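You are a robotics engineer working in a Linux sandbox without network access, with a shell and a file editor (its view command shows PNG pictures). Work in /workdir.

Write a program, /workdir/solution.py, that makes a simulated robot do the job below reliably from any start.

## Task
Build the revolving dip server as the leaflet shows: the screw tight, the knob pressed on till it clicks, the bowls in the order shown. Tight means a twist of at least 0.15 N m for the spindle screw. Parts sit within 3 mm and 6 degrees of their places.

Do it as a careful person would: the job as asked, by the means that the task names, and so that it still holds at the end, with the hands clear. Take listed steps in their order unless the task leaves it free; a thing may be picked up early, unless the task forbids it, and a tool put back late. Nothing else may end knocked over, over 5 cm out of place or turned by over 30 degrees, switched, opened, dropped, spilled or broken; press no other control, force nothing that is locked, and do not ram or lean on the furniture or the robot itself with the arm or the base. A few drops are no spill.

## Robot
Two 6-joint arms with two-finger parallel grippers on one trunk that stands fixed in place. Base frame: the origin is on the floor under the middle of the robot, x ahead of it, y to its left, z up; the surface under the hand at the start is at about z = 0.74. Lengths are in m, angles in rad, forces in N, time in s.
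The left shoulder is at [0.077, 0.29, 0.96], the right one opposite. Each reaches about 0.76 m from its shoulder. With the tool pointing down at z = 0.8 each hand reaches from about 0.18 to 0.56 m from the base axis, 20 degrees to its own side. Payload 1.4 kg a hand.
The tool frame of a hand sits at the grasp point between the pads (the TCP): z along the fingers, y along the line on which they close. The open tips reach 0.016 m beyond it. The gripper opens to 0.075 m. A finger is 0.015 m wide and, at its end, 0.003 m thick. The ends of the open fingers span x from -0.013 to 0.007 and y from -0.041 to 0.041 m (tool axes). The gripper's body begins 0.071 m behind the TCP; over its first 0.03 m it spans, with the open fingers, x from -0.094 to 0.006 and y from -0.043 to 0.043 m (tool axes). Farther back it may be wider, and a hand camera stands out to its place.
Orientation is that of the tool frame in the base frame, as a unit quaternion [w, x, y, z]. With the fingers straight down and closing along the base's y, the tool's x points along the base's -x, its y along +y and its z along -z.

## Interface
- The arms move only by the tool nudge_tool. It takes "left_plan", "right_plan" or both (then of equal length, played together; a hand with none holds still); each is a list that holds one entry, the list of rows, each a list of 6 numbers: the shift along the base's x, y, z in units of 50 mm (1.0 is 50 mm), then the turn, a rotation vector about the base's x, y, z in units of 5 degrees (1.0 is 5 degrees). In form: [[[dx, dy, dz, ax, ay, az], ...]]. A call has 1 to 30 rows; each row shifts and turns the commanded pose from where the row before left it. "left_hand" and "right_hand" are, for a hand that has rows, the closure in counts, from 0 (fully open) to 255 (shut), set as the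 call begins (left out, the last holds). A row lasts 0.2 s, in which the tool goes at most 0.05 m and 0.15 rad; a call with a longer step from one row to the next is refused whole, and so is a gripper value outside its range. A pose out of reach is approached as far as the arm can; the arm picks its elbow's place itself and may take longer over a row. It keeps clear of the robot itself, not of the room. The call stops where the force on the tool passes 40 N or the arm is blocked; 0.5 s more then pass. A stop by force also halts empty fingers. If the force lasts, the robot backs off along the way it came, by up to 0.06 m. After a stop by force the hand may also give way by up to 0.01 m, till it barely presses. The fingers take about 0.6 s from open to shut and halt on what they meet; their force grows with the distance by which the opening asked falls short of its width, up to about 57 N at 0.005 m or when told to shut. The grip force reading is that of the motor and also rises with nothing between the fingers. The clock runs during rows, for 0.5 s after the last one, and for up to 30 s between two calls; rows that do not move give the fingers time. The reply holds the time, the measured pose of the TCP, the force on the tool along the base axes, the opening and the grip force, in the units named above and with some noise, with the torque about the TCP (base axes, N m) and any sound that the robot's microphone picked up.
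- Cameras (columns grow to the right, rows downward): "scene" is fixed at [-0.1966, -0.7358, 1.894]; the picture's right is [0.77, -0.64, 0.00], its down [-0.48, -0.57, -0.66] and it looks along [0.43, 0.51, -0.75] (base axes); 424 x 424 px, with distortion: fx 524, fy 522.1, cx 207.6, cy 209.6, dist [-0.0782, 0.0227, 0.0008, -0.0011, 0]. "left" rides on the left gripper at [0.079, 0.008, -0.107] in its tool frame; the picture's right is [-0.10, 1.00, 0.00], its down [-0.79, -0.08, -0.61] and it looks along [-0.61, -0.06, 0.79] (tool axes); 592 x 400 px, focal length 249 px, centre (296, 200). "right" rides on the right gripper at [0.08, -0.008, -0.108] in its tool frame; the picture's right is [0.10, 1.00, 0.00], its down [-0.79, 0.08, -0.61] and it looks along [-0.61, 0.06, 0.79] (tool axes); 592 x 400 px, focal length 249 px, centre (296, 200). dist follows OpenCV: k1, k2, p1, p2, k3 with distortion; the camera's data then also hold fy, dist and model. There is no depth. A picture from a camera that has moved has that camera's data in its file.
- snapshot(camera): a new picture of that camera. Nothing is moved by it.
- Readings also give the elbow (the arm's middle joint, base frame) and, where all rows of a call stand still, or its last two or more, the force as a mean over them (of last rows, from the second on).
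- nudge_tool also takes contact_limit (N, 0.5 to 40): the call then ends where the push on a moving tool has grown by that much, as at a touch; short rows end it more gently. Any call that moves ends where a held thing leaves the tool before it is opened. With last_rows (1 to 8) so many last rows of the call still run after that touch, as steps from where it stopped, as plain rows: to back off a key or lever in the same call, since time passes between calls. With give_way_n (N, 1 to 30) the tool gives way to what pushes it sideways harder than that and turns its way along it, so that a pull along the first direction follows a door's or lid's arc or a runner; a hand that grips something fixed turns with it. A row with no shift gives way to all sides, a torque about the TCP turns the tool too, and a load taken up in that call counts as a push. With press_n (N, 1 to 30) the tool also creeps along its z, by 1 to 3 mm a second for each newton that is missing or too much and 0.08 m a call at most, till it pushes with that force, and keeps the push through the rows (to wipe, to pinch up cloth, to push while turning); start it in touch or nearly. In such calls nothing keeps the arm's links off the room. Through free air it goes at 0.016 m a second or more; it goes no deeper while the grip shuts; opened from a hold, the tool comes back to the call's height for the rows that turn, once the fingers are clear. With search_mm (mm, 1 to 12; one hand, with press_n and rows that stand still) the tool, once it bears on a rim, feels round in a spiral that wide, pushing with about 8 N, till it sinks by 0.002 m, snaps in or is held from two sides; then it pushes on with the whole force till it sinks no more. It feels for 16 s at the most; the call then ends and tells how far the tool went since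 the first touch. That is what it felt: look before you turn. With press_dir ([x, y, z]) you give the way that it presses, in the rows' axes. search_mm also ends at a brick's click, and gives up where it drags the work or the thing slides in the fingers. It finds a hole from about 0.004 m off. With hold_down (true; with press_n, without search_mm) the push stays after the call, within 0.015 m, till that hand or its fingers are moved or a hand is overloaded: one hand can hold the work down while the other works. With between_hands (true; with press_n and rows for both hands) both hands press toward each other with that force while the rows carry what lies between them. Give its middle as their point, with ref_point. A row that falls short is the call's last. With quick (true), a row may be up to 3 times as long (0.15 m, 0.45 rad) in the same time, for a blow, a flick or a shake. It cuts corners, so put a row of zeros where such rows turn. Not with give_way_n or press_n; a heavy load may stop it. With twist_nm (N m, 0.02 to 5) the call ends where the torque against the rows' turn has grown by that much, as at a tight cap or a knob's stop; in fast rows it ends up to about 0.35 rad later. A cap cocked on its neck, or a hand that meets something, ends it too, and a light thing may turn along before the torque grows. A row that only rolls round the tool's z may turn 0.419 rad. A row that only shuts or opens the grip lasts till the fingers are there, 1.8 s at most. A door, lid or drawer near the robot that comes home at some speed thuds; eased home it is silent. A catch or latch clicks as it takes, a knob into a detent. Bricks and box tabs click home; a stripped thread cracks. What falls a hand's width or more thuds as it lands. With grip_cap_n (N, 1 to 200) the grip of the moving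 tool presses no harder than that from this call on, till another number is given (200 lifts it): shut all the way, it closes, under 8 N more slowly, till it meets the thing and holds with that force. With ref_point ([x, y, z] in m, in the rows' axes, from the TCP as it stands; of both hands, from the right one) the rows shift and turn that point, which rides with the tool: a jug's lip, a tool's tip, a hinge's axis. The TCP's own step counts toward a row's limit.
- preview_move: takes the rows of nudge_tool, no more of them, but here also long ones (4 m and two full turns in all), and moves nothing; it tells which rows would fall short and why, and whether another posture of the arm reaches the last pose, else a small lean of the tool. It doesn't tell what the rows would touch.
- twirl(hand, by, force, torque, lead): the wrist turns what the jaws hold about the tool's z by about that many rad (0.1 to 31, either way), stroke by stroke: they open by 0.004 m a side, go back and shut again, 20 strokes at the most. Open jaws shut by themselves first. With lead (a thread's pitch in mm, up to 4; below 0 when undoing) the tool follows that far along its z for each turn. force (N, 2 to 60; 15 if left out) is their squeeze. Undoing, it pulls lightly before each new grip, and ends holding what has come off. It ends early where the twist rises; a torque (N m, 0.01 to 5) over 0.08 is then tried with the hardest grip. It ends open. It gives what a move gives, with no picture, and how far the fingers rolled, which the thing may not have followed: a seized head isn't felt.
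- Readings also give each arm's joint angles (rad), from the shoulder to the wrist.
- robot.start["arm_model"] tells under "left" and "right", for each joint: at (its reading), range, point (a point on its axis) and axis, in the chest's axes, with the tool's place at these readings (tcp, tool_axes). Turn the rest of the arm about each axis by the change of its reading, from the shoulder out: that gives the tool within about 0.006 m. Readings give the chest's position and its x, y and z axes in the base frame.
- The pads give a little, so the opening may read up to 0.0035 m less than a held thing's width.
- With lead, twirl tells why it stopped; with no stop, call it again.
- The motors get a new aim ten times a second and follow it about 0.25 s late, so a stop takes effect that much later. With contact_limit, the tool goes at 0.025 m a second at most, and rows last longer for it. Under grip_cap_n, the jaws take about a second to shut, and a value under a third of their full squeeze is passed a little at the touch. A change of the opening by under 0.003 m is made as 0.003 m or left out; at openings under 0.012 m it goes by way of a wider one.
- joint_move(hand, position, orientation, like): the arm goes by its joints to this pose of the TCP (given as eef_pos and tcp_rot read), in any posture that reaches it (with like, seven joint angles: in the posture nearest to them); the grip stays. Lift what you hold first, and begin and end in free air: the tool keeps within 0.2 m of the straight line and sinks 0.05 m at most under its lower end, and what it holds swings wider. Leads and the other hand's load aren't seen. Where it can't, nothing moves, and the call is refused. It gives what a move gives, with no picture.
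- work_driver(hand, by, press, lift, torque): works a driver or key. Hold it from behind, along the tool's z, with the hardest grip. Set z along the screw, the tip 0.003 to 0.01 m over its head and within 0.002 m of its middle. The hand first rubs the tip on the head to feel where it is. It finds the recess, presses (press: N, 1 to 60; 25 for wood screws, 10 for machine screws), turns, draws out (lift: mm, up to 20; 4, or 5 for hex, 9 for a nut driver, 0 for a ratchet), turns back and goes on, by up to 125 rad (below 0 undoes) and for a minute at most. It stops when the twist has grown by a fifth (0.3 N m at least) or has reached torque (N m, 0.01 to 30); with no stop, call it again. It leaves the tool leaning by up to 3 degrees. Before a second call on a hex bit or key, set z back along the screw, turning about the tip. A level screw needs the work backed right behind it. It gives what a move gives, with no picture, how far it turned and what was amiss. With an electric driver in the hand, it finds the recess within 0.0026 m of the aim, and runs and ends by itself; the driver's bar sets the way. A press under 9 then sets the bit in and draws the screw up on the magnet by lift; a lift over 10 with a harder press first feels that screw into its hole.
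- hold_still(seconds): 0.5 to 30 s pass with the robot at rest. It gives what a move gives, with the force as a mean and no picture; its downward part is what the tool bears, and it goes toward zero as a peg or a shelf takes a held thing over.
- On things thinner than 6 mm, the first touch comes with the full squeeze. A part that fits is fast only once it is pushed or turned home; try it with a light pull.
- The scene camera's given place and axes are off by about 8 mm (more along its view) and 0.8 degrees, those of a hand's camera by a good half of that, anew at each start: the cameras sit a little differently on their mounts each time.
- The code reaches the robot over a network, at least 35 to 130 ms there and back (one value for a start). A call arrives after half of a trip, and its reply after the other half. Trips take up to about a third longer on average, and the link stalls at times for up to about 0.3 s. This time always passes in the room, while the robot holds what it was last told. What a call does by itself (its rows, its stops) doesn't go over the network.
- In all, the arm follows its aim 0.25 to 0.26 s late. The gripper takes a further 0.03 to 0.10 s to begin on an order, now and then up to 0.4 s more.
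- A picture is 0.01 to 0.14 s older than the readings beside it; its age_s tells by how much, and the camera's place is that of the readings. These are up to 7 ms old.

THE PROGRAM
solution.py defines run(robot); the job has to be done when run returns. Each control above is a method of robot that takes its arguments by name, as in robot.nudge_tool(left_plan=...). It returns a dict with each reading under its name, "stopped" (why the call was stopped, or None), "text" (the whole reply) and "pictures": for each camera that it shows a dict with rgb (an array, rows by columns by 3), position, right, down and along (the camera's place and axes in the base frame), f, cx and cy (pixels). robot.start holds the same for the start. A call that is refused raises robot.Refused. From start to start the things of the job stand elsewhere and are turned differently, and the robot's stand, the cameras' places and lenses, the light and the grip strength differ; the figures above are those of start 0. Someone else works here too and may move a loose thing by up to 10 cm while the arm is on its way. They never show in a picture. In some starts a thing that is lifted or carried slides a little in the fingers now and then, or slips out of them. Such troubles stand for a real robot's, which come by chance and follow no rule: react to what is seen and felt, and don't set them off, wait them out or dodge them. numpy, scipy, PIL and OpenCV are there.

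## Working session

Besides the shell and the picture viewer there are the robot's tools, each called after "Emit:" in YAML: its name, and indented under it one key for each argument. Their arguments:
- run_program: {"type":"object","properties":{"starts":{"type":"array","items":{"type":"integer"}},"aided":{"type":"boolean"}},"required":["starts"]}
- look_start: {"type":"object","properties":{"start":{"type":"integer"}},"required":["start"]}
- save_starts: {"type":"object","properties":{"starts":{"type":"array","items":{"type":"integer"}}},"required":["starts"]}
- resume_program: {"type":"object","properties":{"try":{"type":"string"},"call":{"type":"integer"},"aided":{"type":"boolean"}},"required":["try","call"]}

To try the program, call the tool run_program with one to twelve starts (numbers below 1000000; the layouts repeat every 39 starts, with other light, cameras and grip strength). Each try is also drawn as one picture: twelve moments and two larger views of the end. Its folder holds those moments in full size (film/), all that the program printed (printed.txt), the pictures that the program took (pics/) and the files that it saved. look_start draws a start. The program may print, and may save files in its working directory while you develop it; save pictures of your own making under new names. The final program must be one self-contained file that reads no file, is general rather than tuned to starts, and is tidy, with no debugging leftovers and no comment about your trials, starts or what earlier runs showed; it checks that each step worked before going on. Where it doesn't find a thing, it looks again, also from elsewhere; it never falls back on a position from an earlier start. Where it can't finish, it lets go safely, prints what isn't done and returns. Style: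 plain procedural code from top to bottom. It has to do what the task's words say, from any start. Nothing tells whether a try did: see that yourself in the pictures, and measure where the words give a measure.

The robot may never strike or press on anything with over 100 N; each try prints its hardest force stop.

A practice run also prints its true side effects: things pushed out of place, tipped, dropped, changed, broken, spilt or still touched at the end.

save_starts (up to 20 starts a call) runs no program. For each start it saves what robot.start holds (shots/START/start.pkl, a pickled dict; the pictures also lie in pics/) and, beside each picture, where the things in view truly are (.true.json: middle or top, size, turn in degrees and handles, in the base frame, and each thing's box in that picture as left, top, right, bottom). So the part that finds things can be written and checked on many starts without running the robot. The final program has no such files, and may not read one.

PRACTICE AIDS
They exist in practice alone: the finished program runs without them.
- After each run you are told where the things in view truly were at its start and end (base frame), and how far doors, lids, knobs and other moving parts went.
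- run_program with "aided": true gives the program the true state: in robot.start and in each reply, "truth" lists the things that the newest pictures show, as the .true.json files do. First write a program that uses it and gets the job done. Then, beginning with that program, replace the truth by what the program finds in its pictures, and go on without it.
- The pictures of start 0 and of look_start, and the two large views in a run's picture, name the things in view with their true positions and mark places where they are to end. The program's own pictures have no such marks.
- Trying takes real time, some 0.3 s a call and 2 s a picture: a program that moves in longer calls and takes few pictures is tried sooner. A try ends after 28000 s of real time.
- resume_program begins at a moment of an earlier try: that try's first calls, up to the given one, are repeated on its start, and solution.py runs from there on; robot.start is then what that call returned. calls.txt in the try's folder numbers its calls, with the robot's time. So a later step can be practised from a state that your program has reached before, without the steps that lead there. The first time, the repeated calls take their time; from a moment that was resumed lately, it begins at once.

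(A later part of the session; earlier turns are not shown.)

```bash
cd /workdir; cat > mont.py <<'E'
import sys,cv2,numpy as np
def mont(files,dst,cols,s=1.0,labels=None):
    ims=[cv2.imread(f) if isinstance(f,str) else f for f in files]
    ims=[cv2.resize(i,None,fx=s,fy=s,interpolation=cv2.INTER_CUBIC if s>1 else cv2.INTER_AREA) for i in ims]
    h=max(i.shape[0] for i in ims);w=max(i.shape[1] for i in ims)
    rows=(len(ims)+cols-1)//cols
    o=np.zeros((rows*h,cols*w,3),np.uint8)
    for k,i in enumerate(ims):
        o[k//cols*h:k//cols*h+i.shape[0],k%cols*w:k%cols*w+i.shape[1]]=i
        if labels: cv2.putText(o,str(labels[k]),(k%cols*w+4,k//cols*h+18),0,0.6,(0,0,255),2)
    cv2.imwrite(dst,o)
E
python3 -c "
from mont import *
for k in range(3):
    r=list(range(1+k*13,min(39,14+k*13)))[:13]
    mont([f'shots/{s}/pics/000_scene.png' for s in r],f'v/m{k}.png',4,1.0,r)
"
```

```text
(no output)
```

View /workdir/v/m0.png

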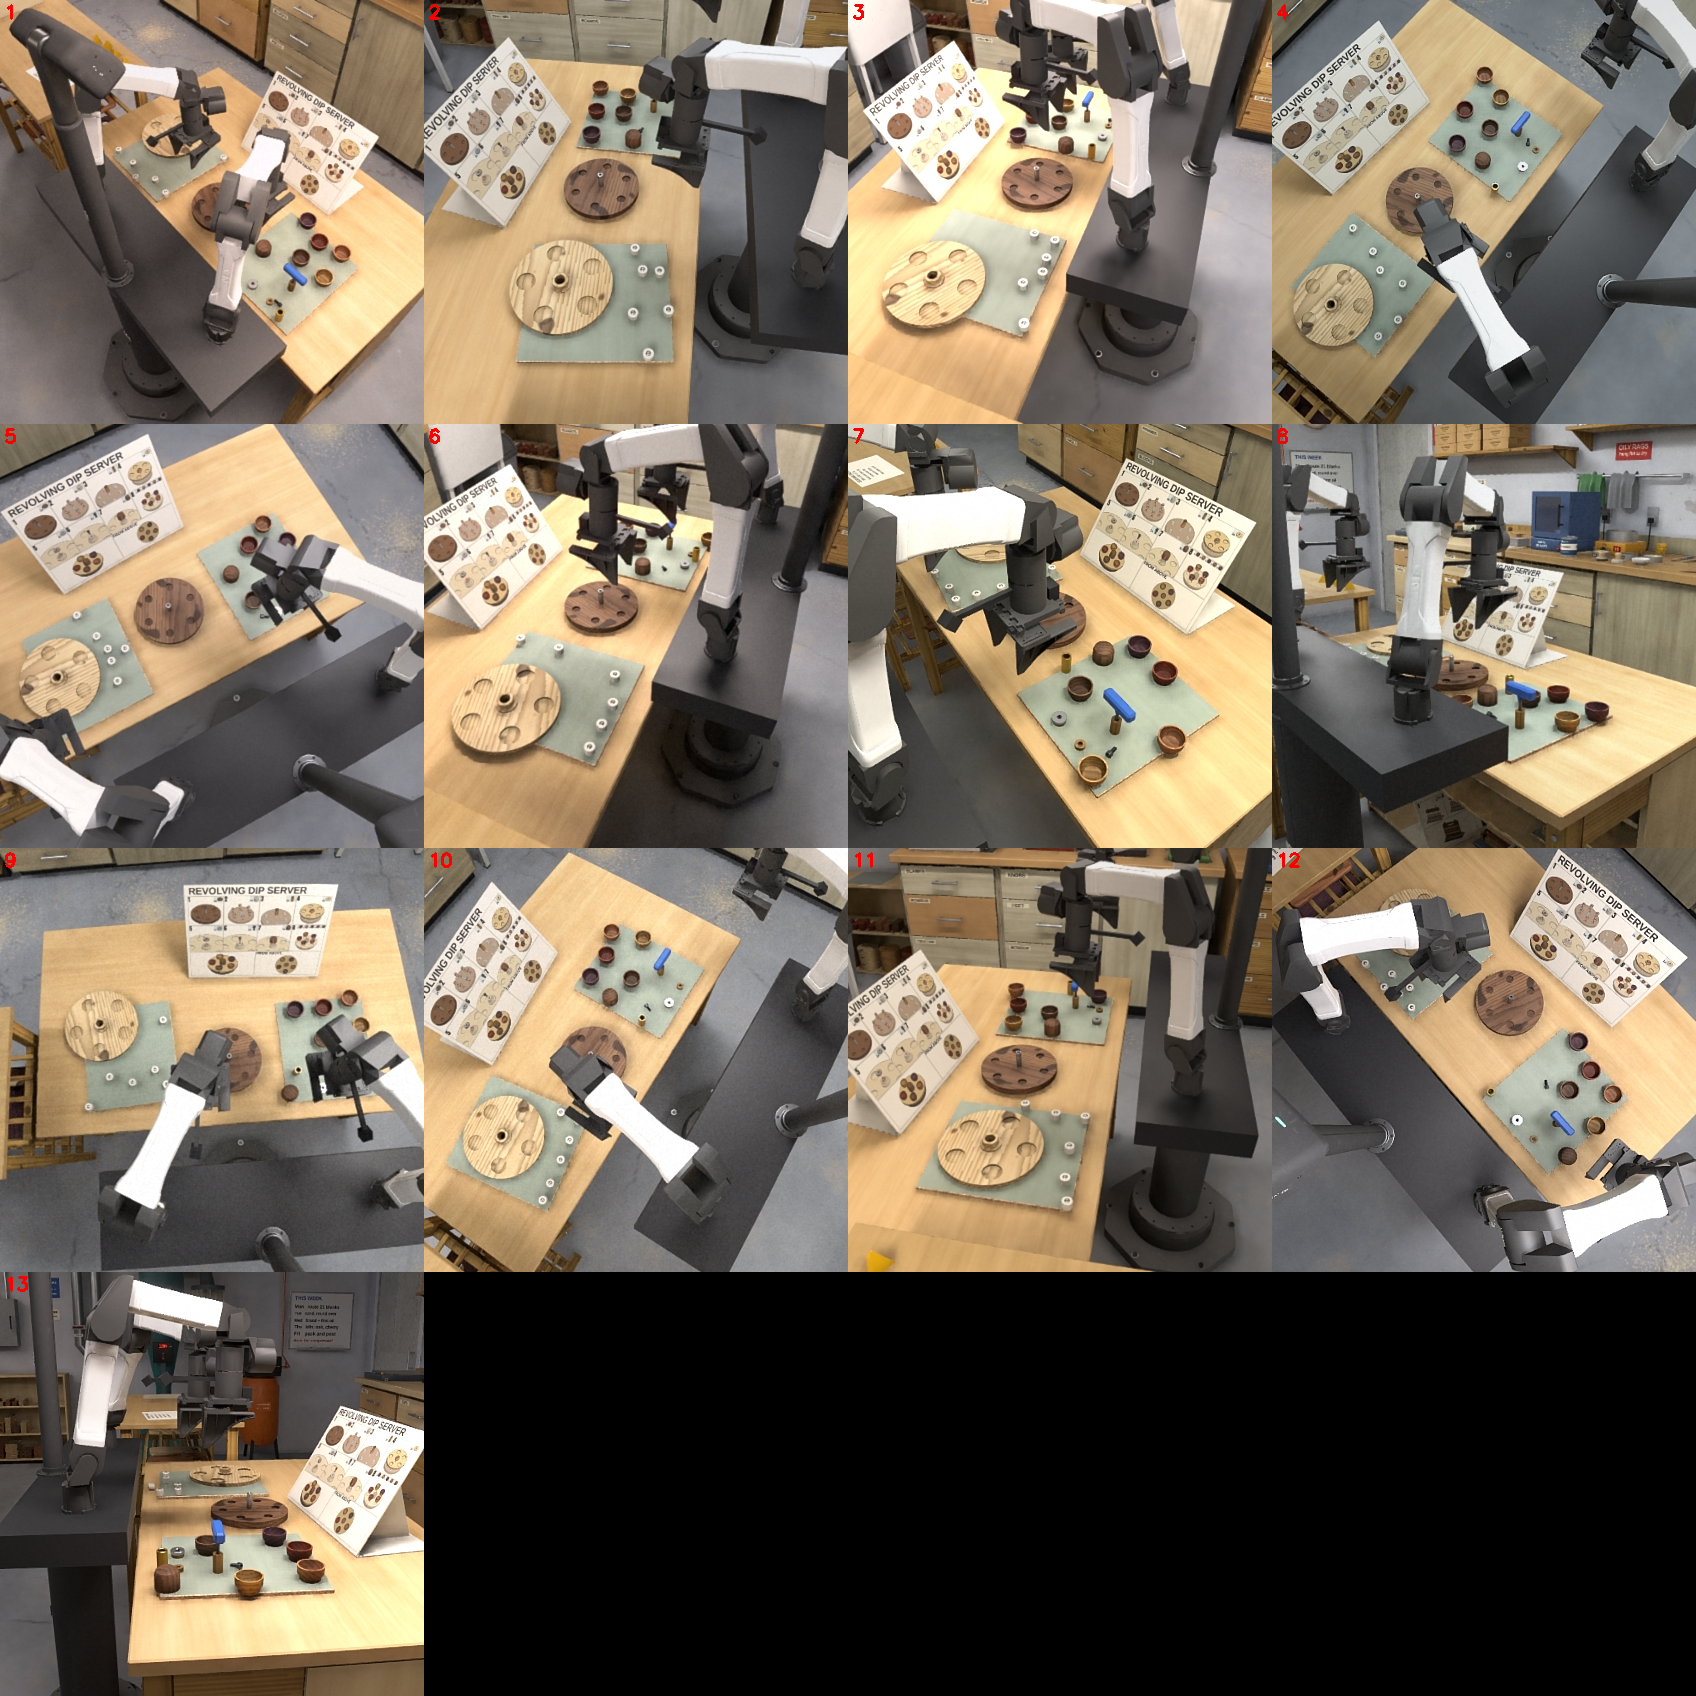

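View /workdir/v/m1.png

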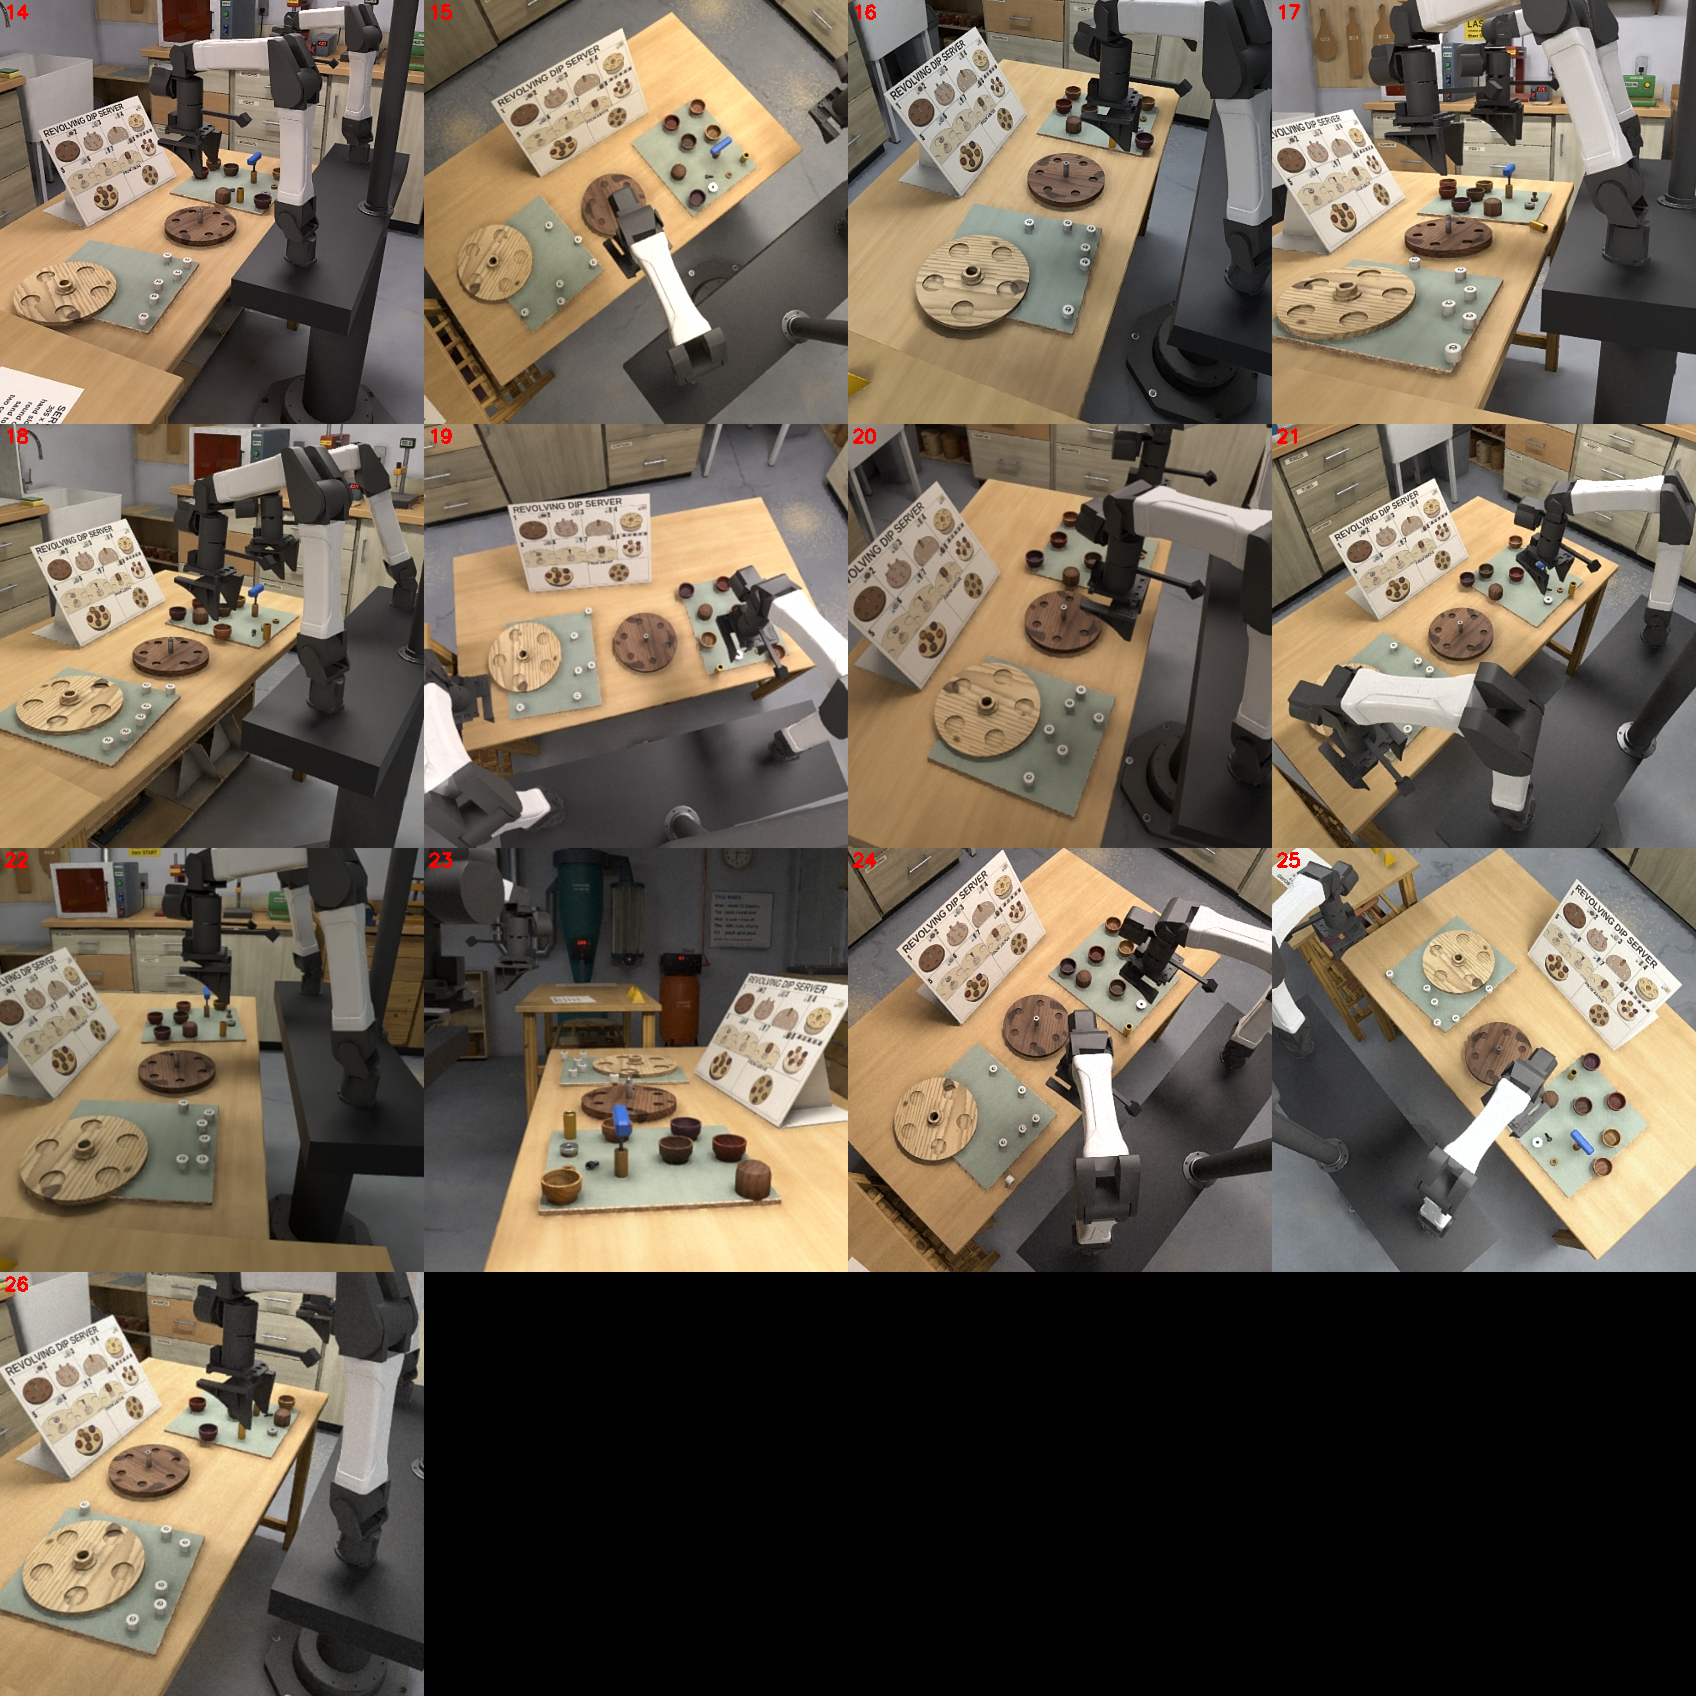

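View /workdir/v/m2.png

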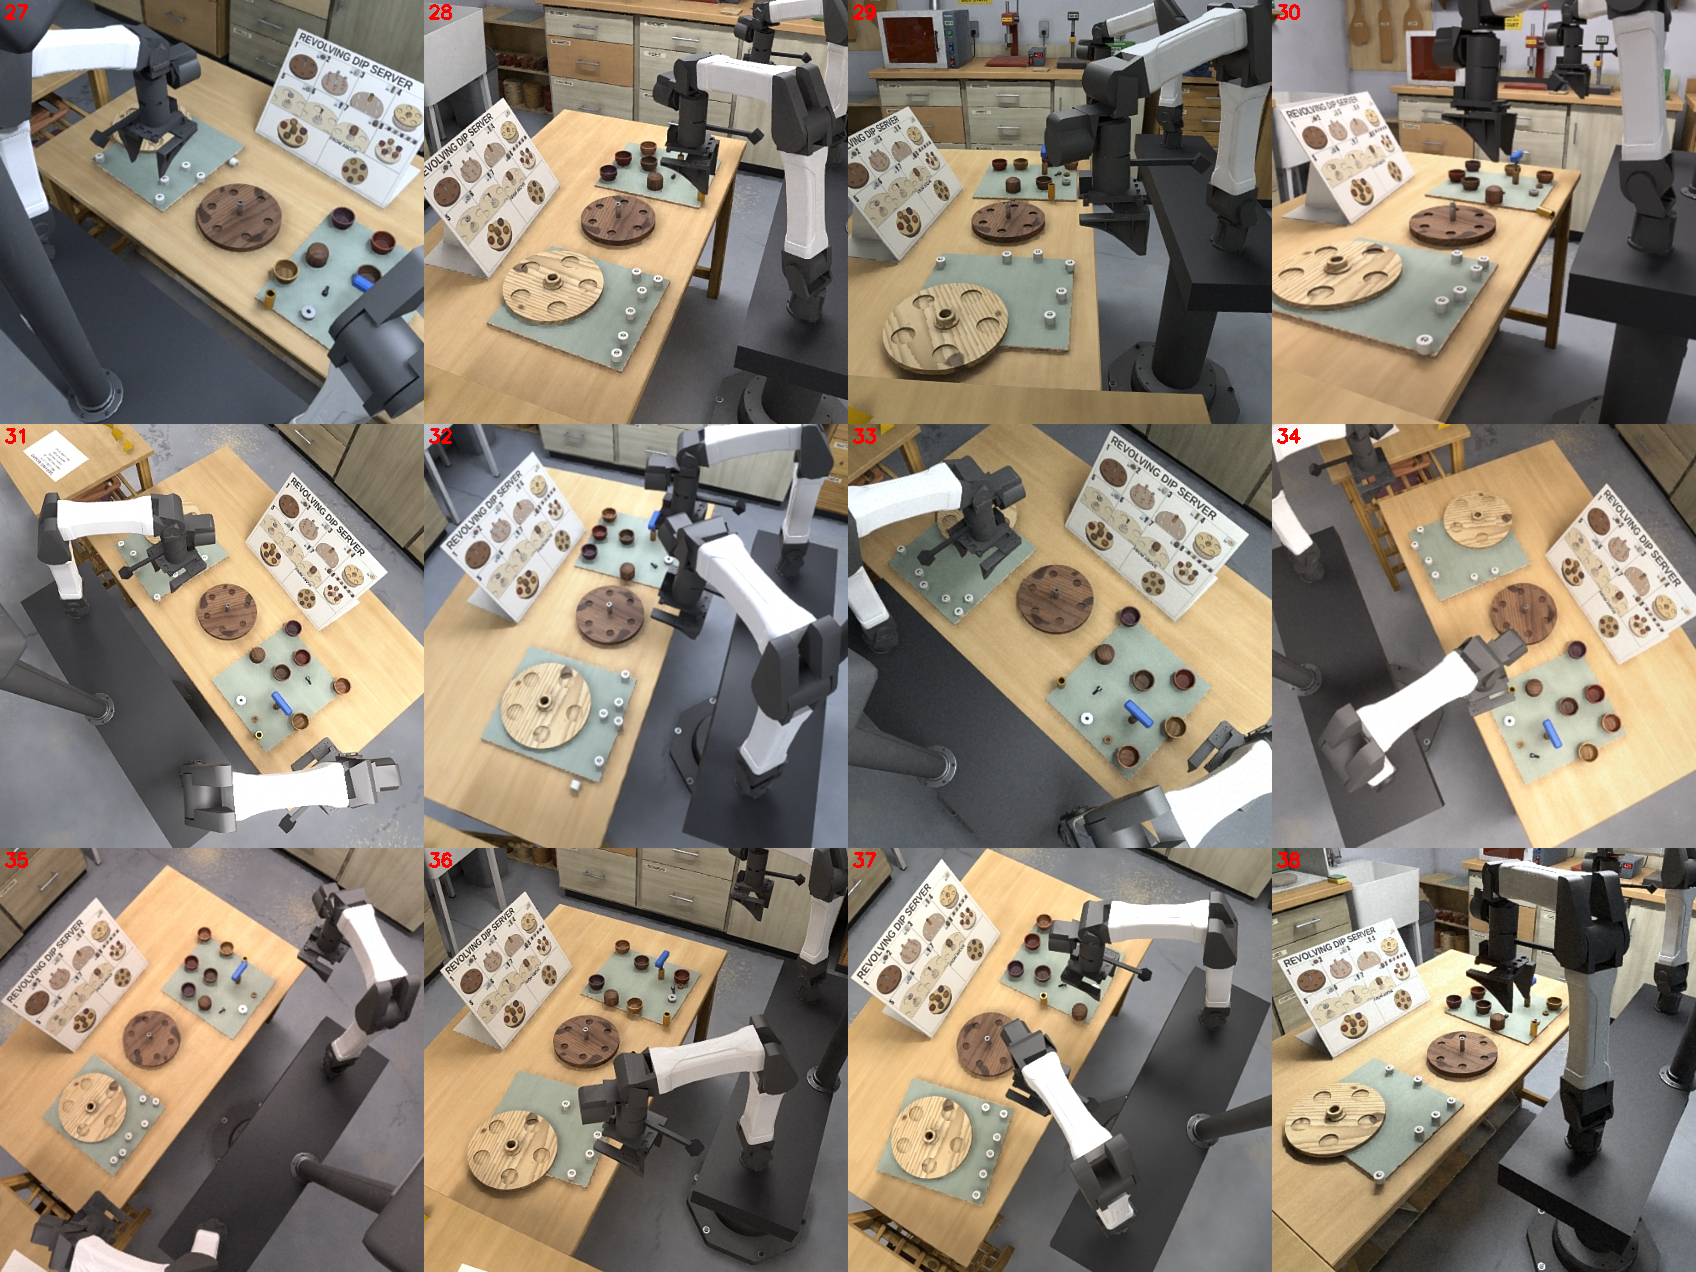

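```bash
cd /workdir; cat > survey2.py <<'E'
import json,collections,numpy as np,pickle
def things(s):
    th={}
    for c in ['scene','left','right']:
        for t in json.load(open(f'shots/{s}/pics/000_{c}.true.json'))['things']:
            th[(t['name'],tuple(t['centre']))]=t
    return list(th.values())
if __name__=='__main__':
  L=np.array([.06,.3]);R=np.array([.06,-.3])
  for s in range(39):
    T=things(s)
    g=lambda n:[t for t in T if n in t['name']]
    d=lambda t,A:np.linalg.norm(np.array(t['centre'][:2])-A)
    b=g('base')[0]
    print(s,b['centre'][:2],b['yaw'],'L%.2f R%.2f'%(d(b,L),d(b,R)),'top',g('top')[0]['centre'][:2],'%.2f'%d(g('top')[0],L),'gl %.2f-%.2f'%(min(d(t,L) for t in g('glide')),max(d(t,L) for t in g('glide'))),'bowl %.2f-%.2f'%(min(d(t,R) for t in g('bowl')),max(d(t,R) for t in g('bowl'))),'bush %.2f'%d(g('bush')[0],R),'wash %.2f'%d(g('wash')[0],R),'scr',['%.2f'%d(t,R) for t in g('screw')])
E
python3 survey2.py
```

```text
0 [0.364, 0.056] 4.0 L0.39 R0.47 top [0.444, 0.44] 0.41 gl 0.20-0.46 bowl 0.36-0.48 bush 0.23 wash 0.21 scr ['0.28']
1 [0.371, 0.053] -112.0 L0.40 R0.47 top [0.45, 0.426] 0.41 gl 0.17-0.46 bowl 0.36-0.49 bush 0.18 wash 0.21 scr ['0.21']
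2 [0.535, 0.048] 87.0 L0.54 R0.59 top [0.57, 0.342] 0.51 gl 0.28-0.37 bowl 0.46-0.56 bush 0.27 wash 0.31 scr ['0.41']
3 [0.368, 0.091] 166.0 L0.37 R0.50 top [0.458, 0.486] 0.44 gl 0.18-0.27 bowl 0.36-0.49 bush 0.30 wash 0.23 scr ['0.19']
4 [0.536, 0.111] -162.0 L0.51 R0.63 top [0.536, 0.499] 0.52 gl 0.32-0.57 bowl 0.46-0.57 bush 0.40 wash 0.33 scr ['0.34']
5 [0.516, 0.112] -26.0 L0.49 R0.61 top [0.482, 0.478] 0.46 gl 0.34-0.57 bowl 0.40-0.57 bush 0.29 wash 0.33 scr ['0.36']
6 [0.409, 0.156] -17.0 L0.38 R0.57 top [0.451, 0.537] 0.46 gl 0.22-0.48 bowl 0.16-0.47 bush 0.23 wash 0.27 scr ['0.34']
7 [0.549, 0.011] 0.0 L0.57 R0.58 top [0.605, 0.395] 0.55 gl 0.33-0.63 bowl 0.34-0.61 bush 0.46 wash 0.35 scr ['0.39']
8 [0.418, 0.06] -19.0 L0.43 R0.51 top [0.466, 0.383] 0.41 gl 0.21-0.30 bowl 0.28-0.45 bush 0.42 wash 0.21 scr ['0.27']
9 [0.464, 0.064] -81.0 L0.47 R0.54 top [0.602, 0.45] 0.56 gl 0.34-0.54 bowl 0.45-0.57 bush 0.39 wash 0.31 scr ['0.32']
10 [0.507, 0.111] 91.0 L0.49 R0.61 top [0.592, 0.433] 0.55 gl 0.37-0.43 bowl 0.50-0.63 bush 0.45 wash 0.37 scr ['0.43']
11 [0.478, 0.159] 170.0 L0.44 R0.62 top [0.468, 0.455] 0.44 gl 0.22-0.37 bowl 0.26-0.55 bush 0.35 wash 0.31 scr ['0.29']
12 [0.471, 0.06] -12.0 L0.48 R0.55 top [0.423, 0.447] 0.39 gl 0.17-0.22 bowl 0.35-0.50 bush 0.27 wash 0.21 scr ['0.34']
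13 [0.452, -0.049] 3.0 L0.52 R0.47 top [0.433, 0.302] 0.37 gl 0.17-0.28 bowl 0.26-0.46 bush 0.18 wash 0.20 scr ['0.32']
14 [0.403, 0.096] 76.0 L0.40 R0.52 top [0.54, 0.509] 0.52 gl 0.28-0.34 bowl 0.25-0.50 bush 0.37 wash 0.28 scr ['0.39']
15 [0.554, 0.169] 169.0 L0.51 R0.68 top [0.63, 0.566] 0.63 gl 0.39-0.56 bowl 0.43-0.61 bush 0.36 wash 0.39 scr ['0.42']
16 [0.486, 0.029] -172.0 L0.50 R0.54 top [0.557, 0.398] 0.51 gl 0.29-0.46 bowl 0.29-0.55 bush 0.38 wash 0.30 scr ['0.41']
17 [0.441, 0.047] -94.0 L0.46 R0.52 top [0.503, 0.367] 0.45 gl 0.23-0.40 bowl 0.41-0.53 bush 0.30 wash 0.26 scr ['0.25']
18 [0.536, 0.13] -86.0 L0.51 R0.64 top [0.58, 0.445] 0.54 gl 0.37-0.42 bowl 0.49-0.65 bush 0.37 wash 0.37 scr ['0.41']
19 [0.473, -0.045] 3.0 L0.54 R0.49 top [0.514, 0.337] 0.46 gl 0.30-0.59 bowl 0.30-0.56 bush 0.27 wash 0.30 scr ['0.31']
20 [0.494, -0.011] -86.0 L0.53 R0.52 top [0.575, 0.282] 0.52 gl 0.29-0.39 bowl 0.42-0.59 bush 0.40 wash 0.30 scr ['0.29']
21 [0.528, -0.023] -83.0 L0.57 R0.54 top [0.6, 0.352] 0.54 gl 0.35-0.60 bowl 0.50-0.63 bush 0.33 wash 0.35 scr ['0.38']
22 [0.436, 0.046] -74.0 L0.45 R0.51 top [0.554, 0.383] 0.50 gl 0.28-0.35 bowl 0.32-0.50 bush 0.29 wash 0.25 scr ['0.26']
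23 [0.573, 0.042] -98.0 L0.57 R0.62 top [0.618, 0.355] 0.56 gl 0.39-0.50 bowl 0.39-0.65 bush 0.43 wash 0.41 scr ['0.43']
24 [0.545, -0.047] 125.0 L0.60 R0.55 top [0.56, 0.346] 0.50 gl 0.24-0.51 bowl 0.38-0.57 bush 0.29 wash 0.30 scr ['0.32']
25 [0.495, -0.037] -151.0 L0.55 R0.51 top [0.601, 0.281] 0.54 gl 0.35-0.57 bowl 0.47-0.63 bush 0.56 wash 0.35 scr ['0.38']
26 [0.573, 0.133] -12.0 L0.54 R0.67 top [0.522, 0.452] 0.49 gl 0.31-0.56 bowl 0.31-0.56 bush 0.41 wash 0.33 scr ['0.34']
27 [0.47, 0.109] -10.0 L0.45 R0.58 top [0.576, 0.51] 0.56 gl 0.32-0.55 bowl 0.41-0.59 bush 0.34 wash 0.33 scr ['0.39']
28 [0.558, 0.036] -82.0 L0.56 R0.60 top [0.601, 0.324] 0.54 gl 0.33-0.38 bowl 0.37-0.62 bush 0.35 wash 0.36 scr ['0.43']
29 [0.553, 0.048] -95.0 L0.55 R0.60 top [0.607, 0.452] 0.57 gl 0.32-0.62 bowl 0.34-0.58 bush 0.43 wash 0.36 scr ['0.38']
30 [0.476, 0.12] -9.0 L0.45 R0.59 top [0.574, 0.405] 0.52 gl 0.28-0.36 bowl 0.29-0.56 bush 0.35 wash 0.33 scr ['0.42']
31 [0.453, 0.054] -20.0 L0.46 R0.53 top [0.503, 0.463] 0.47 gl 0.24-0.45 bowl 0.35-0.55 bush 0.22 wash 0.26 scr ['0.46']
32 [0.511, -0.059] -9.0 L0.58 R0.51 top [0.568, 0.255] 0.51 gl 0.32-0.39 bowl 0.46-0.61 bush 0.35 wash 0.35 scr ['0.39']
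33 [0.452, 0.114] -70.0 L0.43 R0.57 top [0.489, 0.461] 0.46 gl 0.19-0.31 bowl 0.20-0.53 bush 0.33 wash 0.25 scr ['0.32']
34 [0.589, -0.037] 73.0 L0.63 R0.59 top [0.603, 0.334] 0.54 gl 0.31-0.54 bowl 0.51-0.62 bush 0.39 wash 0.35 scr ['0.39']
35 [0.595, -0.044] 86.0 L0.64 R0.59 top [0.601, 0.261] 0.54 gl 0.36-0.45 bowl 0.51-0.65 bush 0.48 wash 0.35 scr []
36 [0.63, 0.06] -10.0 L0.62 R0.67 top [0.631, 0.471] 0.60 gl 0.39-0.51 bowl 0.40-0.66 bush 0.42 wash 0.41 scr ['0.41']
37 [0.592, 0.047] 98.0 L0.59 R0.64 top [0.588, 0.363] 0.53 gl 0.35-0.44 bowl 0.51-0.61 bush 0.48 wash 0.34 scr ['0.44']
38 [0.496, 0.103] -173.0 L0.48 R0.59 top [0.584, 0.478] 0.55 gl 0.33-0.54 bowl 0.34-0.66 bush 0.38 wash 0.37 scr ['0.47']
```

```bash
cd /workdir; mkdir -p src; cat > src/dev0.py <<'E'
import numpy as np, pickle, time
from scipy.spatial.transform import Rotation as Rot
DOWN=np.diag([-1.,1,-1])
class S: pass
def rv(v): return Rot.from_rotvec(v).as_matrix()
def logr(R): return Rot.from_matrix(R).as_rotvec()
def pose(r,h):
    q=r[h+'_tcp_rot']; return np.array(r[h+'_eef_pos']),Rot.from_quat([q[1],q[2],q[3],q[0]]).as_matrix()
def ori(yaw=0,tilt=0,roll=0):
    return rv([0,0,np.radians(yaw)])@rv([0,-np.radians(tilt),0])@DOWN@rv([0,0,np.radians(roll)])
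def rows(dp,dr,step=0.04,astep=0.13):
    n=int(max(1,np.ceil(np.linalg.norm(dp)/step),np.ceil(np.linalg.norm(dr)/astep)))
    return [list(map(float,np.r_[np.array(dp)/n/0.05,np.degrees(dr)/n/5]))]*n
def nudge(h,rw,grip=None,**k):
    k[h+'_plan']=[rw]
    if grip is not None: k[h+'_hand']=int(grip)
    S.r=S.robot.nudge_tool(**k); return S.r
def goto(h,p,R,**k):
    p0,R0=pose(S.r,h)
    r=nudge(h,rows(np.array(p)-p0,logr(R@R0.T)),**k)
    p1,R1=pose(r,h)
    print('goto',h,np.round(p,3),'err mm',np.round((p1-p)*1e3,1),'deg',np.round(np.degrees(logr(R1@R.T)),1),r['stopped'],r[h+'_force'],'t',r['t'],list(r.get('pictures',{})))
    return r
E
cat src/dev0.py > solution.py; cat >> solution.py <<'E'
def run(robot):
    S.robot=robot; S.r=robot.start
    print([a for a in dir(robot) if not a.startswith('__')])
    print(robot.start.get('truth'))
    r=goto('left',[.3,.3,.97],ori())
    print(r['text'], list(r))
    r=goto('right',[.42,-.02,.97],ori(10,45))
    print(r['text'])
    r=robot.snapshot(camera='right'); print(r['text'],list(r))
    r=goto('right',[.52,-.05,.97],ori(10,45))
    r=robot.snapshot(camera='right')
    r=goto('right',[.52,.08,.97],ori(10,45))
    r=robot.snapshot(camera='right')
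    r=goto('right',[.52,.08,.89],ori(10,45))
    r=robot.snapshot(camera='right')
    r=goto('right',[.52,-.05,.89],ori(10,45))
    r=robot.snapshot(camera='right')
    for i in range(3):
        r=nudge('right',[[0]*6]); print(r['right_eef_pos'],r['t'])
    for i in range(6):
        r=nudge('right',[[0,0,.04,0,0,0]]); print(r['right_eef_pos'],r['t'])
    print(r.get('truth'))
E
```

```text
(no output)
```

Emit:
run_program:
  starts: [0]
  aided: true

```text
start 0: the program ran to its end; ended at 16 s after 20 calls; force stops 0; side effects: none; picture: runs/004_start0/film.png
truly, at the start (base frame, m): server base middle [0.364, 0.056, 0.772], turned 4.0 degrees; ball glide middle [0.228, 0.426, 0.759], turned 77.0 degrees; ball glide middle [0.268, 0.425, 0.759], turned -164.0 degrees; ball glide middle [0.246, 0.36, 0.759], turned -26.0 degrees; ball glide middle [0.377, 0.235, 0.759], turned -50.0 degrees; ball glide middle [0.331, 0.236, 0.759], turned 145.0 degrees; ball glide middle [0.522, 0.255, 0.759], turned 159.0 degrees; spindle bush middle [0.231, -0.152, 0.772], turned -57.0 degrees; server top middle [0.444, 0.44, 0.765], turned 163.0 degrees; stepped washer middle [0.255, -0.21, 0.759], turned -90.0 degrees; walnut dip bowl middle [0.415, -0.298, 0.764], turned 118.0 degrees; cherry dip bowl middle [0.536, -0.359, 0.764], turned 16.0 degrees; purpleheart dip bowl middle [0.505, -0.155, 0.764], turned -90.0 degrees; oak dip bowl middle [0.423, -0.115, 0.764], turned -136.0 degrees; padauk dip bowl middle [0.505, -0.245, 0.764], turned -90.0 degrees; spindle screw middle [0.329, -0.225, 0.754], turned -161.0 degrees
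truly, at the end (base frame, m): server base middle [0.364, 0.056, 0.772], turned 4.0 degrees; ball glide middle [0.228, 0.426, 0.759], turned 77.0 degrees; ball glide middle [0.268, 0.425, 0.759], turned -164.0 degrees; ball glide middle [0.246, 0.36, 0.759], turned -26.0 degrees; ball glide middle [0.377, 0.235, 0.759], turned -50.0 degrees; ball glide middle [0.331, 0.236, 0.759], turned 145.0 degrees; spindle bush middle [0.231, -0.152, 0.772], turned -57.0 degrees; server top middle [0.444, 0.44, 0.765], turned 163.0 degrees; stepped washer middle [0.255, -0.21, 0.759], turned -90.0 degrees; walnut dip bowl middle [0.415, -0.298, 0.764], turned 118.0 degrees; cherry dip bowl middle [0.536, -0.359, 0.764], turned 16.0 degrees; purpleheart dip bowl middle [0.505, -0.155, 0.764], turned -90.0 degrees; oak dip bowl middle [0.423, -0.115, 0.764], turned -136.0 degrees; padauk dip bowl middle [0.505, -0.245, 0.764], turned -90.0 degrees; spindle screw middle [0.329, -0.225, 0.754], turned -161.0 degrees; dome knob middle [0.324, -0.148, 0.77], turned -32.0 degrees
1.3
[0.5221, -0.0512, 0.8974] 12.1
[0.5225, -0.0507, 0.9009] 12.9
[0.5225, -0.0509, 0.9025] 13.7
[0.521, -0.0508, 0.9022] 14.4
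[0.5202, -0.0515, 0.9035] 15.2
[0.5192, -0.0519, 0.9046] 16.0
[{'name': 'server base', 'centre': [0.364, 0.056, 0.772], 'size': [0.2, 0.2, 0.064], 'yaw': 4.0, 'tilt': 0, 'foot_top_z': [0.74, 0.804]}, {'name': 'ball glide', 'centre': [0.228, 0.426, 0.759], 'size': [0.022, 0.021, 0.021], 'yaw': 77.0, 'tilt': 0, 'foot_top_z': [0.749, 0.77]}, {'name': 'ball glide', 'centre': [0.268, 0.425, 0.759], 'size': [0.022, 0.021, 0.021], 'yaw': -164.0, 'tilt': 0, 'foot_top_z': [0.749, 0.77]}, {'name': 'ball glide', 'centre': [0.246, 0.36, 0.759], 'size': [0.022, 0.021, 0.021], 'yaw': -26.0, 'tilt': 0, 'foot_top_z': [0.749, 0.77]}, {'name': 'ball glide', 'centre': [0.377, 0.235, 0.759], 'size': [0.022, 0.021, 0.021], 'yaw': -50.0, 'tilt': 0, 'foot_top_z': [0.749, 0.77]}, {'name': 'ball glide', 'centre': [0.331, 0.236, 0.759], 'size': [0.022, 0.021, 0.021], 'yaw': 145.0, 'tilt': 0, 'foot_top_z': [0.749, 0.77]}, {'name': 'spindle bush', 'centre': [0.231, -0.152, 0.772], 'size': [0.022, 0.021, 0.046], 'yaw': -57.0, 'tilt': 0, 'foot_top_z': [0.749, 0.795]}, {'name': 'server top', 'centre': [0.444, 0.44, 0.765], 'size': [0.23, 0.23, 0.032], 'yaw': 163.0, 'tilt': 0, 'foot_top_z': [0.749, 0.78]}, {'name': 'stepped washer', 'centre': [0.255, -0.21, 0.759], 'size': [0.03, 0.029, 0.009], 'yaw': -90.0, 'tilt': 0, 'foot_top_z': [0.755, 0.764]}, {'name': 'walnut dip bowl', 'centre': [0.415, -0.298, 0.764], 'size': [0.054, 0.051, 0.03], 'yaw': 118.0, 'tilt': 0, 'foot_top_z': [0.749, 0.779]}, {'name': 'cherry dip bowl', 'centre': [0.536, -0.359, 0.764], 'size': [0.054, 0.051, 0.03], 'yaw': 16.0, 'tilt': 0, 'foot_top_z': [0.749, 0.779]}, {'name': 'purpleheart dip bowl', 'centre': [0.505, -0.155, 0.764], 'size': [0.054, 0.051, 0.03], 'yaw': -90.0, 'tilt': 0, 'foot_top_z': [0.749, 0.779]}, {'name': 'oak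 dip bowl', 'centre': [0.423, -0.115, 0.764], 'size': [0.054, 0.051, 0.03], 'yaw': -136.0, 'tilt': 0, 'foot_top_z': [0.749, 0.779]}, {'name': 'padauk dip bowl', 'centre': [0.505, -0.245, 0.764], 'size': [0.054, 0.051, 0.03], 'yaw': -90.0, 'tilt': 0, 'foot_top_z': [0.749, 0.779]}, {'name': 'spindle screw', 'centre': [0.329, -0.225, 0.754], 'size': [0.013, 0.013, 0.026], 'yaw': -161.0, 'tilt': 79, 'foot_top_z': [0.744, 0.765]}, {'name': 'dome knob', 'centre': [0.324, -0.148, 0.77], 'size': [0.048, 0.048, 0.043], 'yaw': -32.0, 'tilt': 0, 'foot_top_z': [0.749, 0.792]}]
```

```bash
cd /workdir; ls runs/004_start0 runs/004_start0/pics; cut -c1-260 runs/004_start0/printed.txt | head -80; head -5 runs/004_start0/calls.txt | cut -c1-300
```

```text
runs/004_start0:
calls.txt
film
film.png
pics
printed.txt
solution.py

runs/004_start0/pics:
000_left.json
000_left.png
000_right.json
000_right.png
000_scene.json
000_scene.png
003_right.json
003_right.png
005_right.json
005_right.png
008_right.json
008_right.png
010_right.json
010_right.png
012_right.json
012_right.png
['Refused', '_answer', '_n', 'start']
[{'name': 'server base', 'centre': [0.364, 0.056, 0.772], 'size': [0.2, 0.2, 0.064], 'yaw': 4.0, 'tilt': 0, 'foot_top_z': [0.74, 0.804]}, {'name': 'ball glide', 'centre': [0.228, 0.426, 0.759], 'size': [0.022, 0.021, 0.021], 'yaw': 77.0, 'tilt': 0, 'foot_top_z
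goto left [0.3  0.3  0.97] err mm [ 3.2 -1.5 -1.4] deg [0.3 0.  0.2] None [1.5, -0.9, 0.7] t 1.6 []
t: 1.6
left_eef_pos: [0.3032, 0.2985, 0.9686]
left_tcp_rot: [0.0, -0.002, 1.0, 0.003]
left_force: [1.5, -0.9, 0.7]
left_wrist_torque: [0.03, 0.01, 0.03]
left_grip_width: 0.075
left_finger_force: 0.0
left_joint angles: [0.007, 0.059, 0.0, 1.81, 1.272, 1.576, 0.012]
left_elbow: [0.096, 0.2999, 1.2241]
right_eef_pos: [0.3081, -0.1277, 0.9651]
right_tcp_rot: [0.003, -0.001, 1.0, 0.007]
right_force: [-0.1, 0.0, -0.9]
right_wrist_torque: [-0.02, -0.03, 0.0]
right_grip_width: 0.075
right_finger_force: 0.0
right_joint angles: [0.529, 0.246, 0.0, 1.607, 1.276, 1.562, 0.527]
right_elbow: [0.1331, -0.2579, 1.2161]
left joints allow a turn about the tool's z of: [2.094, -2.094]
chest position: [0.0001, 0.0001, 0.9599]
chest axes: [[1.0, 0.0, 0.0], [0.0, 1.0, 0.0], [0.0, 0.0, 1.0]] ['stopped', 'text', 't', 'left_eef_pos', 'left_tcp_rot', 'left_force', 'left_wrist_torque', 'left_grip_width', 'left_finger_force', 'left_joint angles', 'left_elbow', 'right_eef_pos', 'right_tcp_r
goto right [ 0.42 -0.02  0.97] err mm [ 0.6 -1.   5. ] deg [ 0.6  0.3 -0.2] None [-1.3, -1.2, 0.4] t 3.5 []
t: 3.5
left_eef_pos: [0.3031, 0.2985, 0.9685]
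left_tcp_rot: [0.0, -0.002, 1.0, 0.003]
left_force: [1.8, -0.2, 1.3]
left_wrist_torque: [0.01, -0.02, 0.04]
left_grip_width: 0.075
left_finger_force: 0.2
left_joint angles: [0.007, 0.059, 0.0, 1.81, 1.272, 1.576, 0.012]
left_elbow: [0.096, 0.2999, 1.2241]
right_eef_pos: [0.4206, -0.021, 0.975]
right_tcp_rot: [0.379, -0.077, 0.921, 0.038]
right_force: [-1.3, -1.2, 0.4]
right_wrist_torque: [0.03, 0.04, -0.01]
right_grip_width: 0.075
right_finger_force: 0.0
right_joint angles: [0.759, 0.244, 0.0, 1.707, 0.496, 1.965, 0.45]
right_elbow: [0.1209, -0.242, 1.2161]
right joints allow a turn about the tool's z of: [1.571, -2.618]
chest position: [0.0001, 0.0001, 0.9599]
chest axes: [[1.0, 0.0, 0.0], [0.0, 1.0, 0.0], [0.0, 0.0, 1.0]]
taken ['stopped', 'text', 'taken', 'truth', 'pictures']
goto right [ 0.52 -0.05  0.97] err mm [-1.4 -2.  -2.2] deg [-0.3 -1.1  0. ] None [-4.7, -2.9, -1.8] t 4.8 []
goto right [0.52 0.08 0.97] err mm [3.4 4.  0.4] deg [ 0.6 -0.3  0.7] None [-6.1, -6.7, -3.6] t 6.2 []
goto right [0.52 0.08 0.89] err mm [ -3.1  -0.8 -15.9] deg [-1.5  2.   0.1] None [4.5, 5.0, -0.3] t 7.5 []
goto right [ 0.52 -0.05  0.89] err mm [ 2.5 -1.4  6.9] deg [-0.  -0.3 -0.8] None [4.4, 3.4, 0.3] t 8.9 []
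[0.5223, -0.0516, 0.8965] 9.8
[0.5223, -0.0516, 0.8965] 10.6
[0.5223, -0.0516, 0.8965] 11.3
[0.5221, -0.0512, 0.8974] 12.1
[0.5225, -0.0507, 0.9009] 12.9
[0.5225, -0.0509, 0.9025] 13.7
[0.521, -0.0508, 0.9022] 14.4
[0.5202, -0.0515, 0.9035] 15.2
[0.5192, -0.0519, 0.9046] 16.0
[{'name': 'server base', 'centre': [0.364, 0.056, 0.772], 'size': [0.2, 0.2, 0.064], 'yaw': 4.0, 'tilt': 0, 'foot_top_z': [0.74, 0.804]}, {'name': 'ball glide', 'centre': [0.228, 0.426, 0.759], 'size': [0.022, 0.021, 0.021], 'yaw': 77.0, 'tilt': 0, 'foot_top_z
1 1.6 s nudge_tool
2 3.5 s nudge_tool
3 3.6 s snapshot
4 4.8 s nudge_tool
5 4.9 s snapshot
```

```bash
cd /workdir; python3 -c "
from mont import *
ims=[cv2.imread(f'runs/004_start0/pics/{n:03d}_right.png')[::-1,::-1][110:] for n in (5,8,10,12)]
mont(ims,'v/a.png',2,1.6)
"
```

```text
(no output)
```

View /workdir/v/a.png

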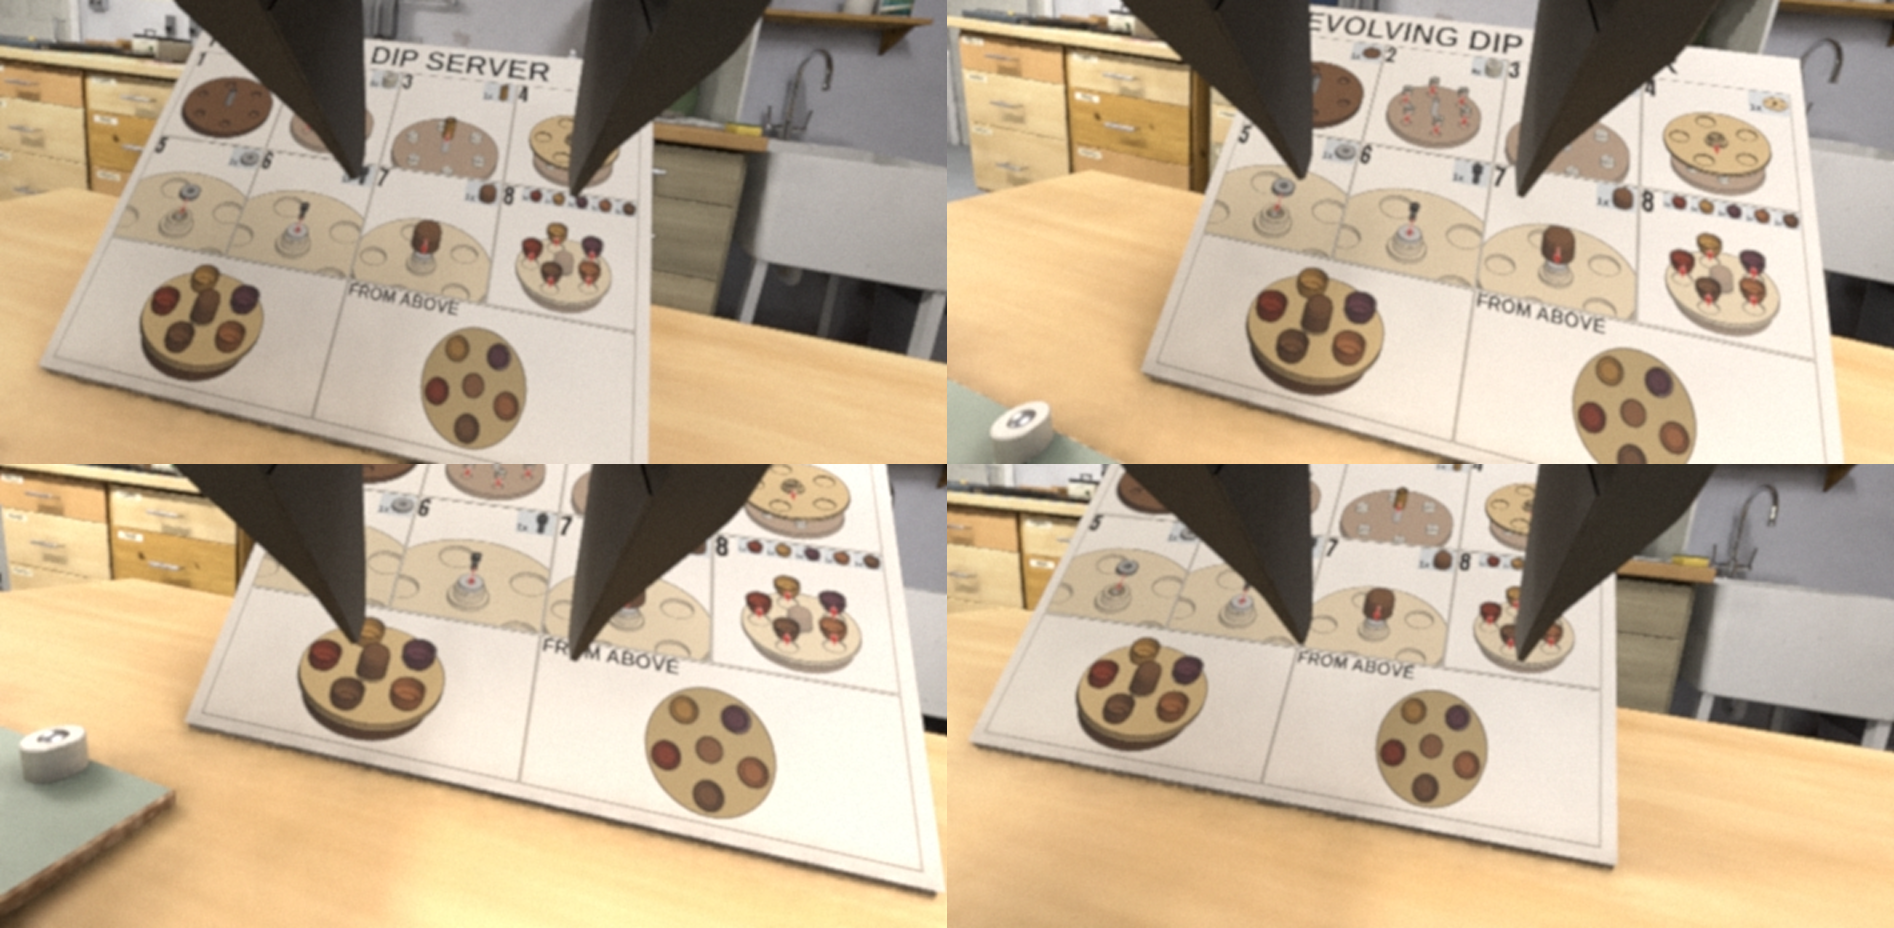

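```bash
cd /workdir; cat > leaf.py <<'E'
import pickle,numpy as np,cv2
from survey2 import things
from mont import mont
def proj(p,X):
    d=X-p['position']; x=d@p['right']/(d@p['along']); y=d@p['down']/(d@p['along'])
    if 'dist' in p:
        k1,k2,p1,p2,k3=p['dist']; r2=x*x+y*y; f=1+k1*r2+k2*r2*r2
        x,y=x*f+2*p1*x*y+p2*(r2+2*x*x),y*f+p1*(r2+2*y*y)+2*p2*x*y
    return p['f']*x+p['cx'],p.get('fy',p['f'])*y+p['cy']
if __name__=='__main__':
  out=[]
  for s in range(39):
    d=pickle.load(open(f'shots/{s}/start.pkl','rb')); b=np.array([t for t in things(s) if 'base' in t['name']][0]['centre'])
    u,v=np.meshgrid(np.linspace(-.22,.22,300),np.linspace(.17,-.04,143))
    X=np.stack([b[0]+.26+v*.42,b[1]-.03-u,.74+v*.9],-1)
    p=d['pictures']['scene']; x,y=proj(p,X)
    out.append(cv2.remap(p['rgb'][...,::-1].copy(),x.astype('f4'),y.astype('f4'),cv2.INTER_CUBIC))
  mont(out,'v/a.png',6,1.0,list(range(39)))
E
python3 leaf.py
```

```text
(no output)
```

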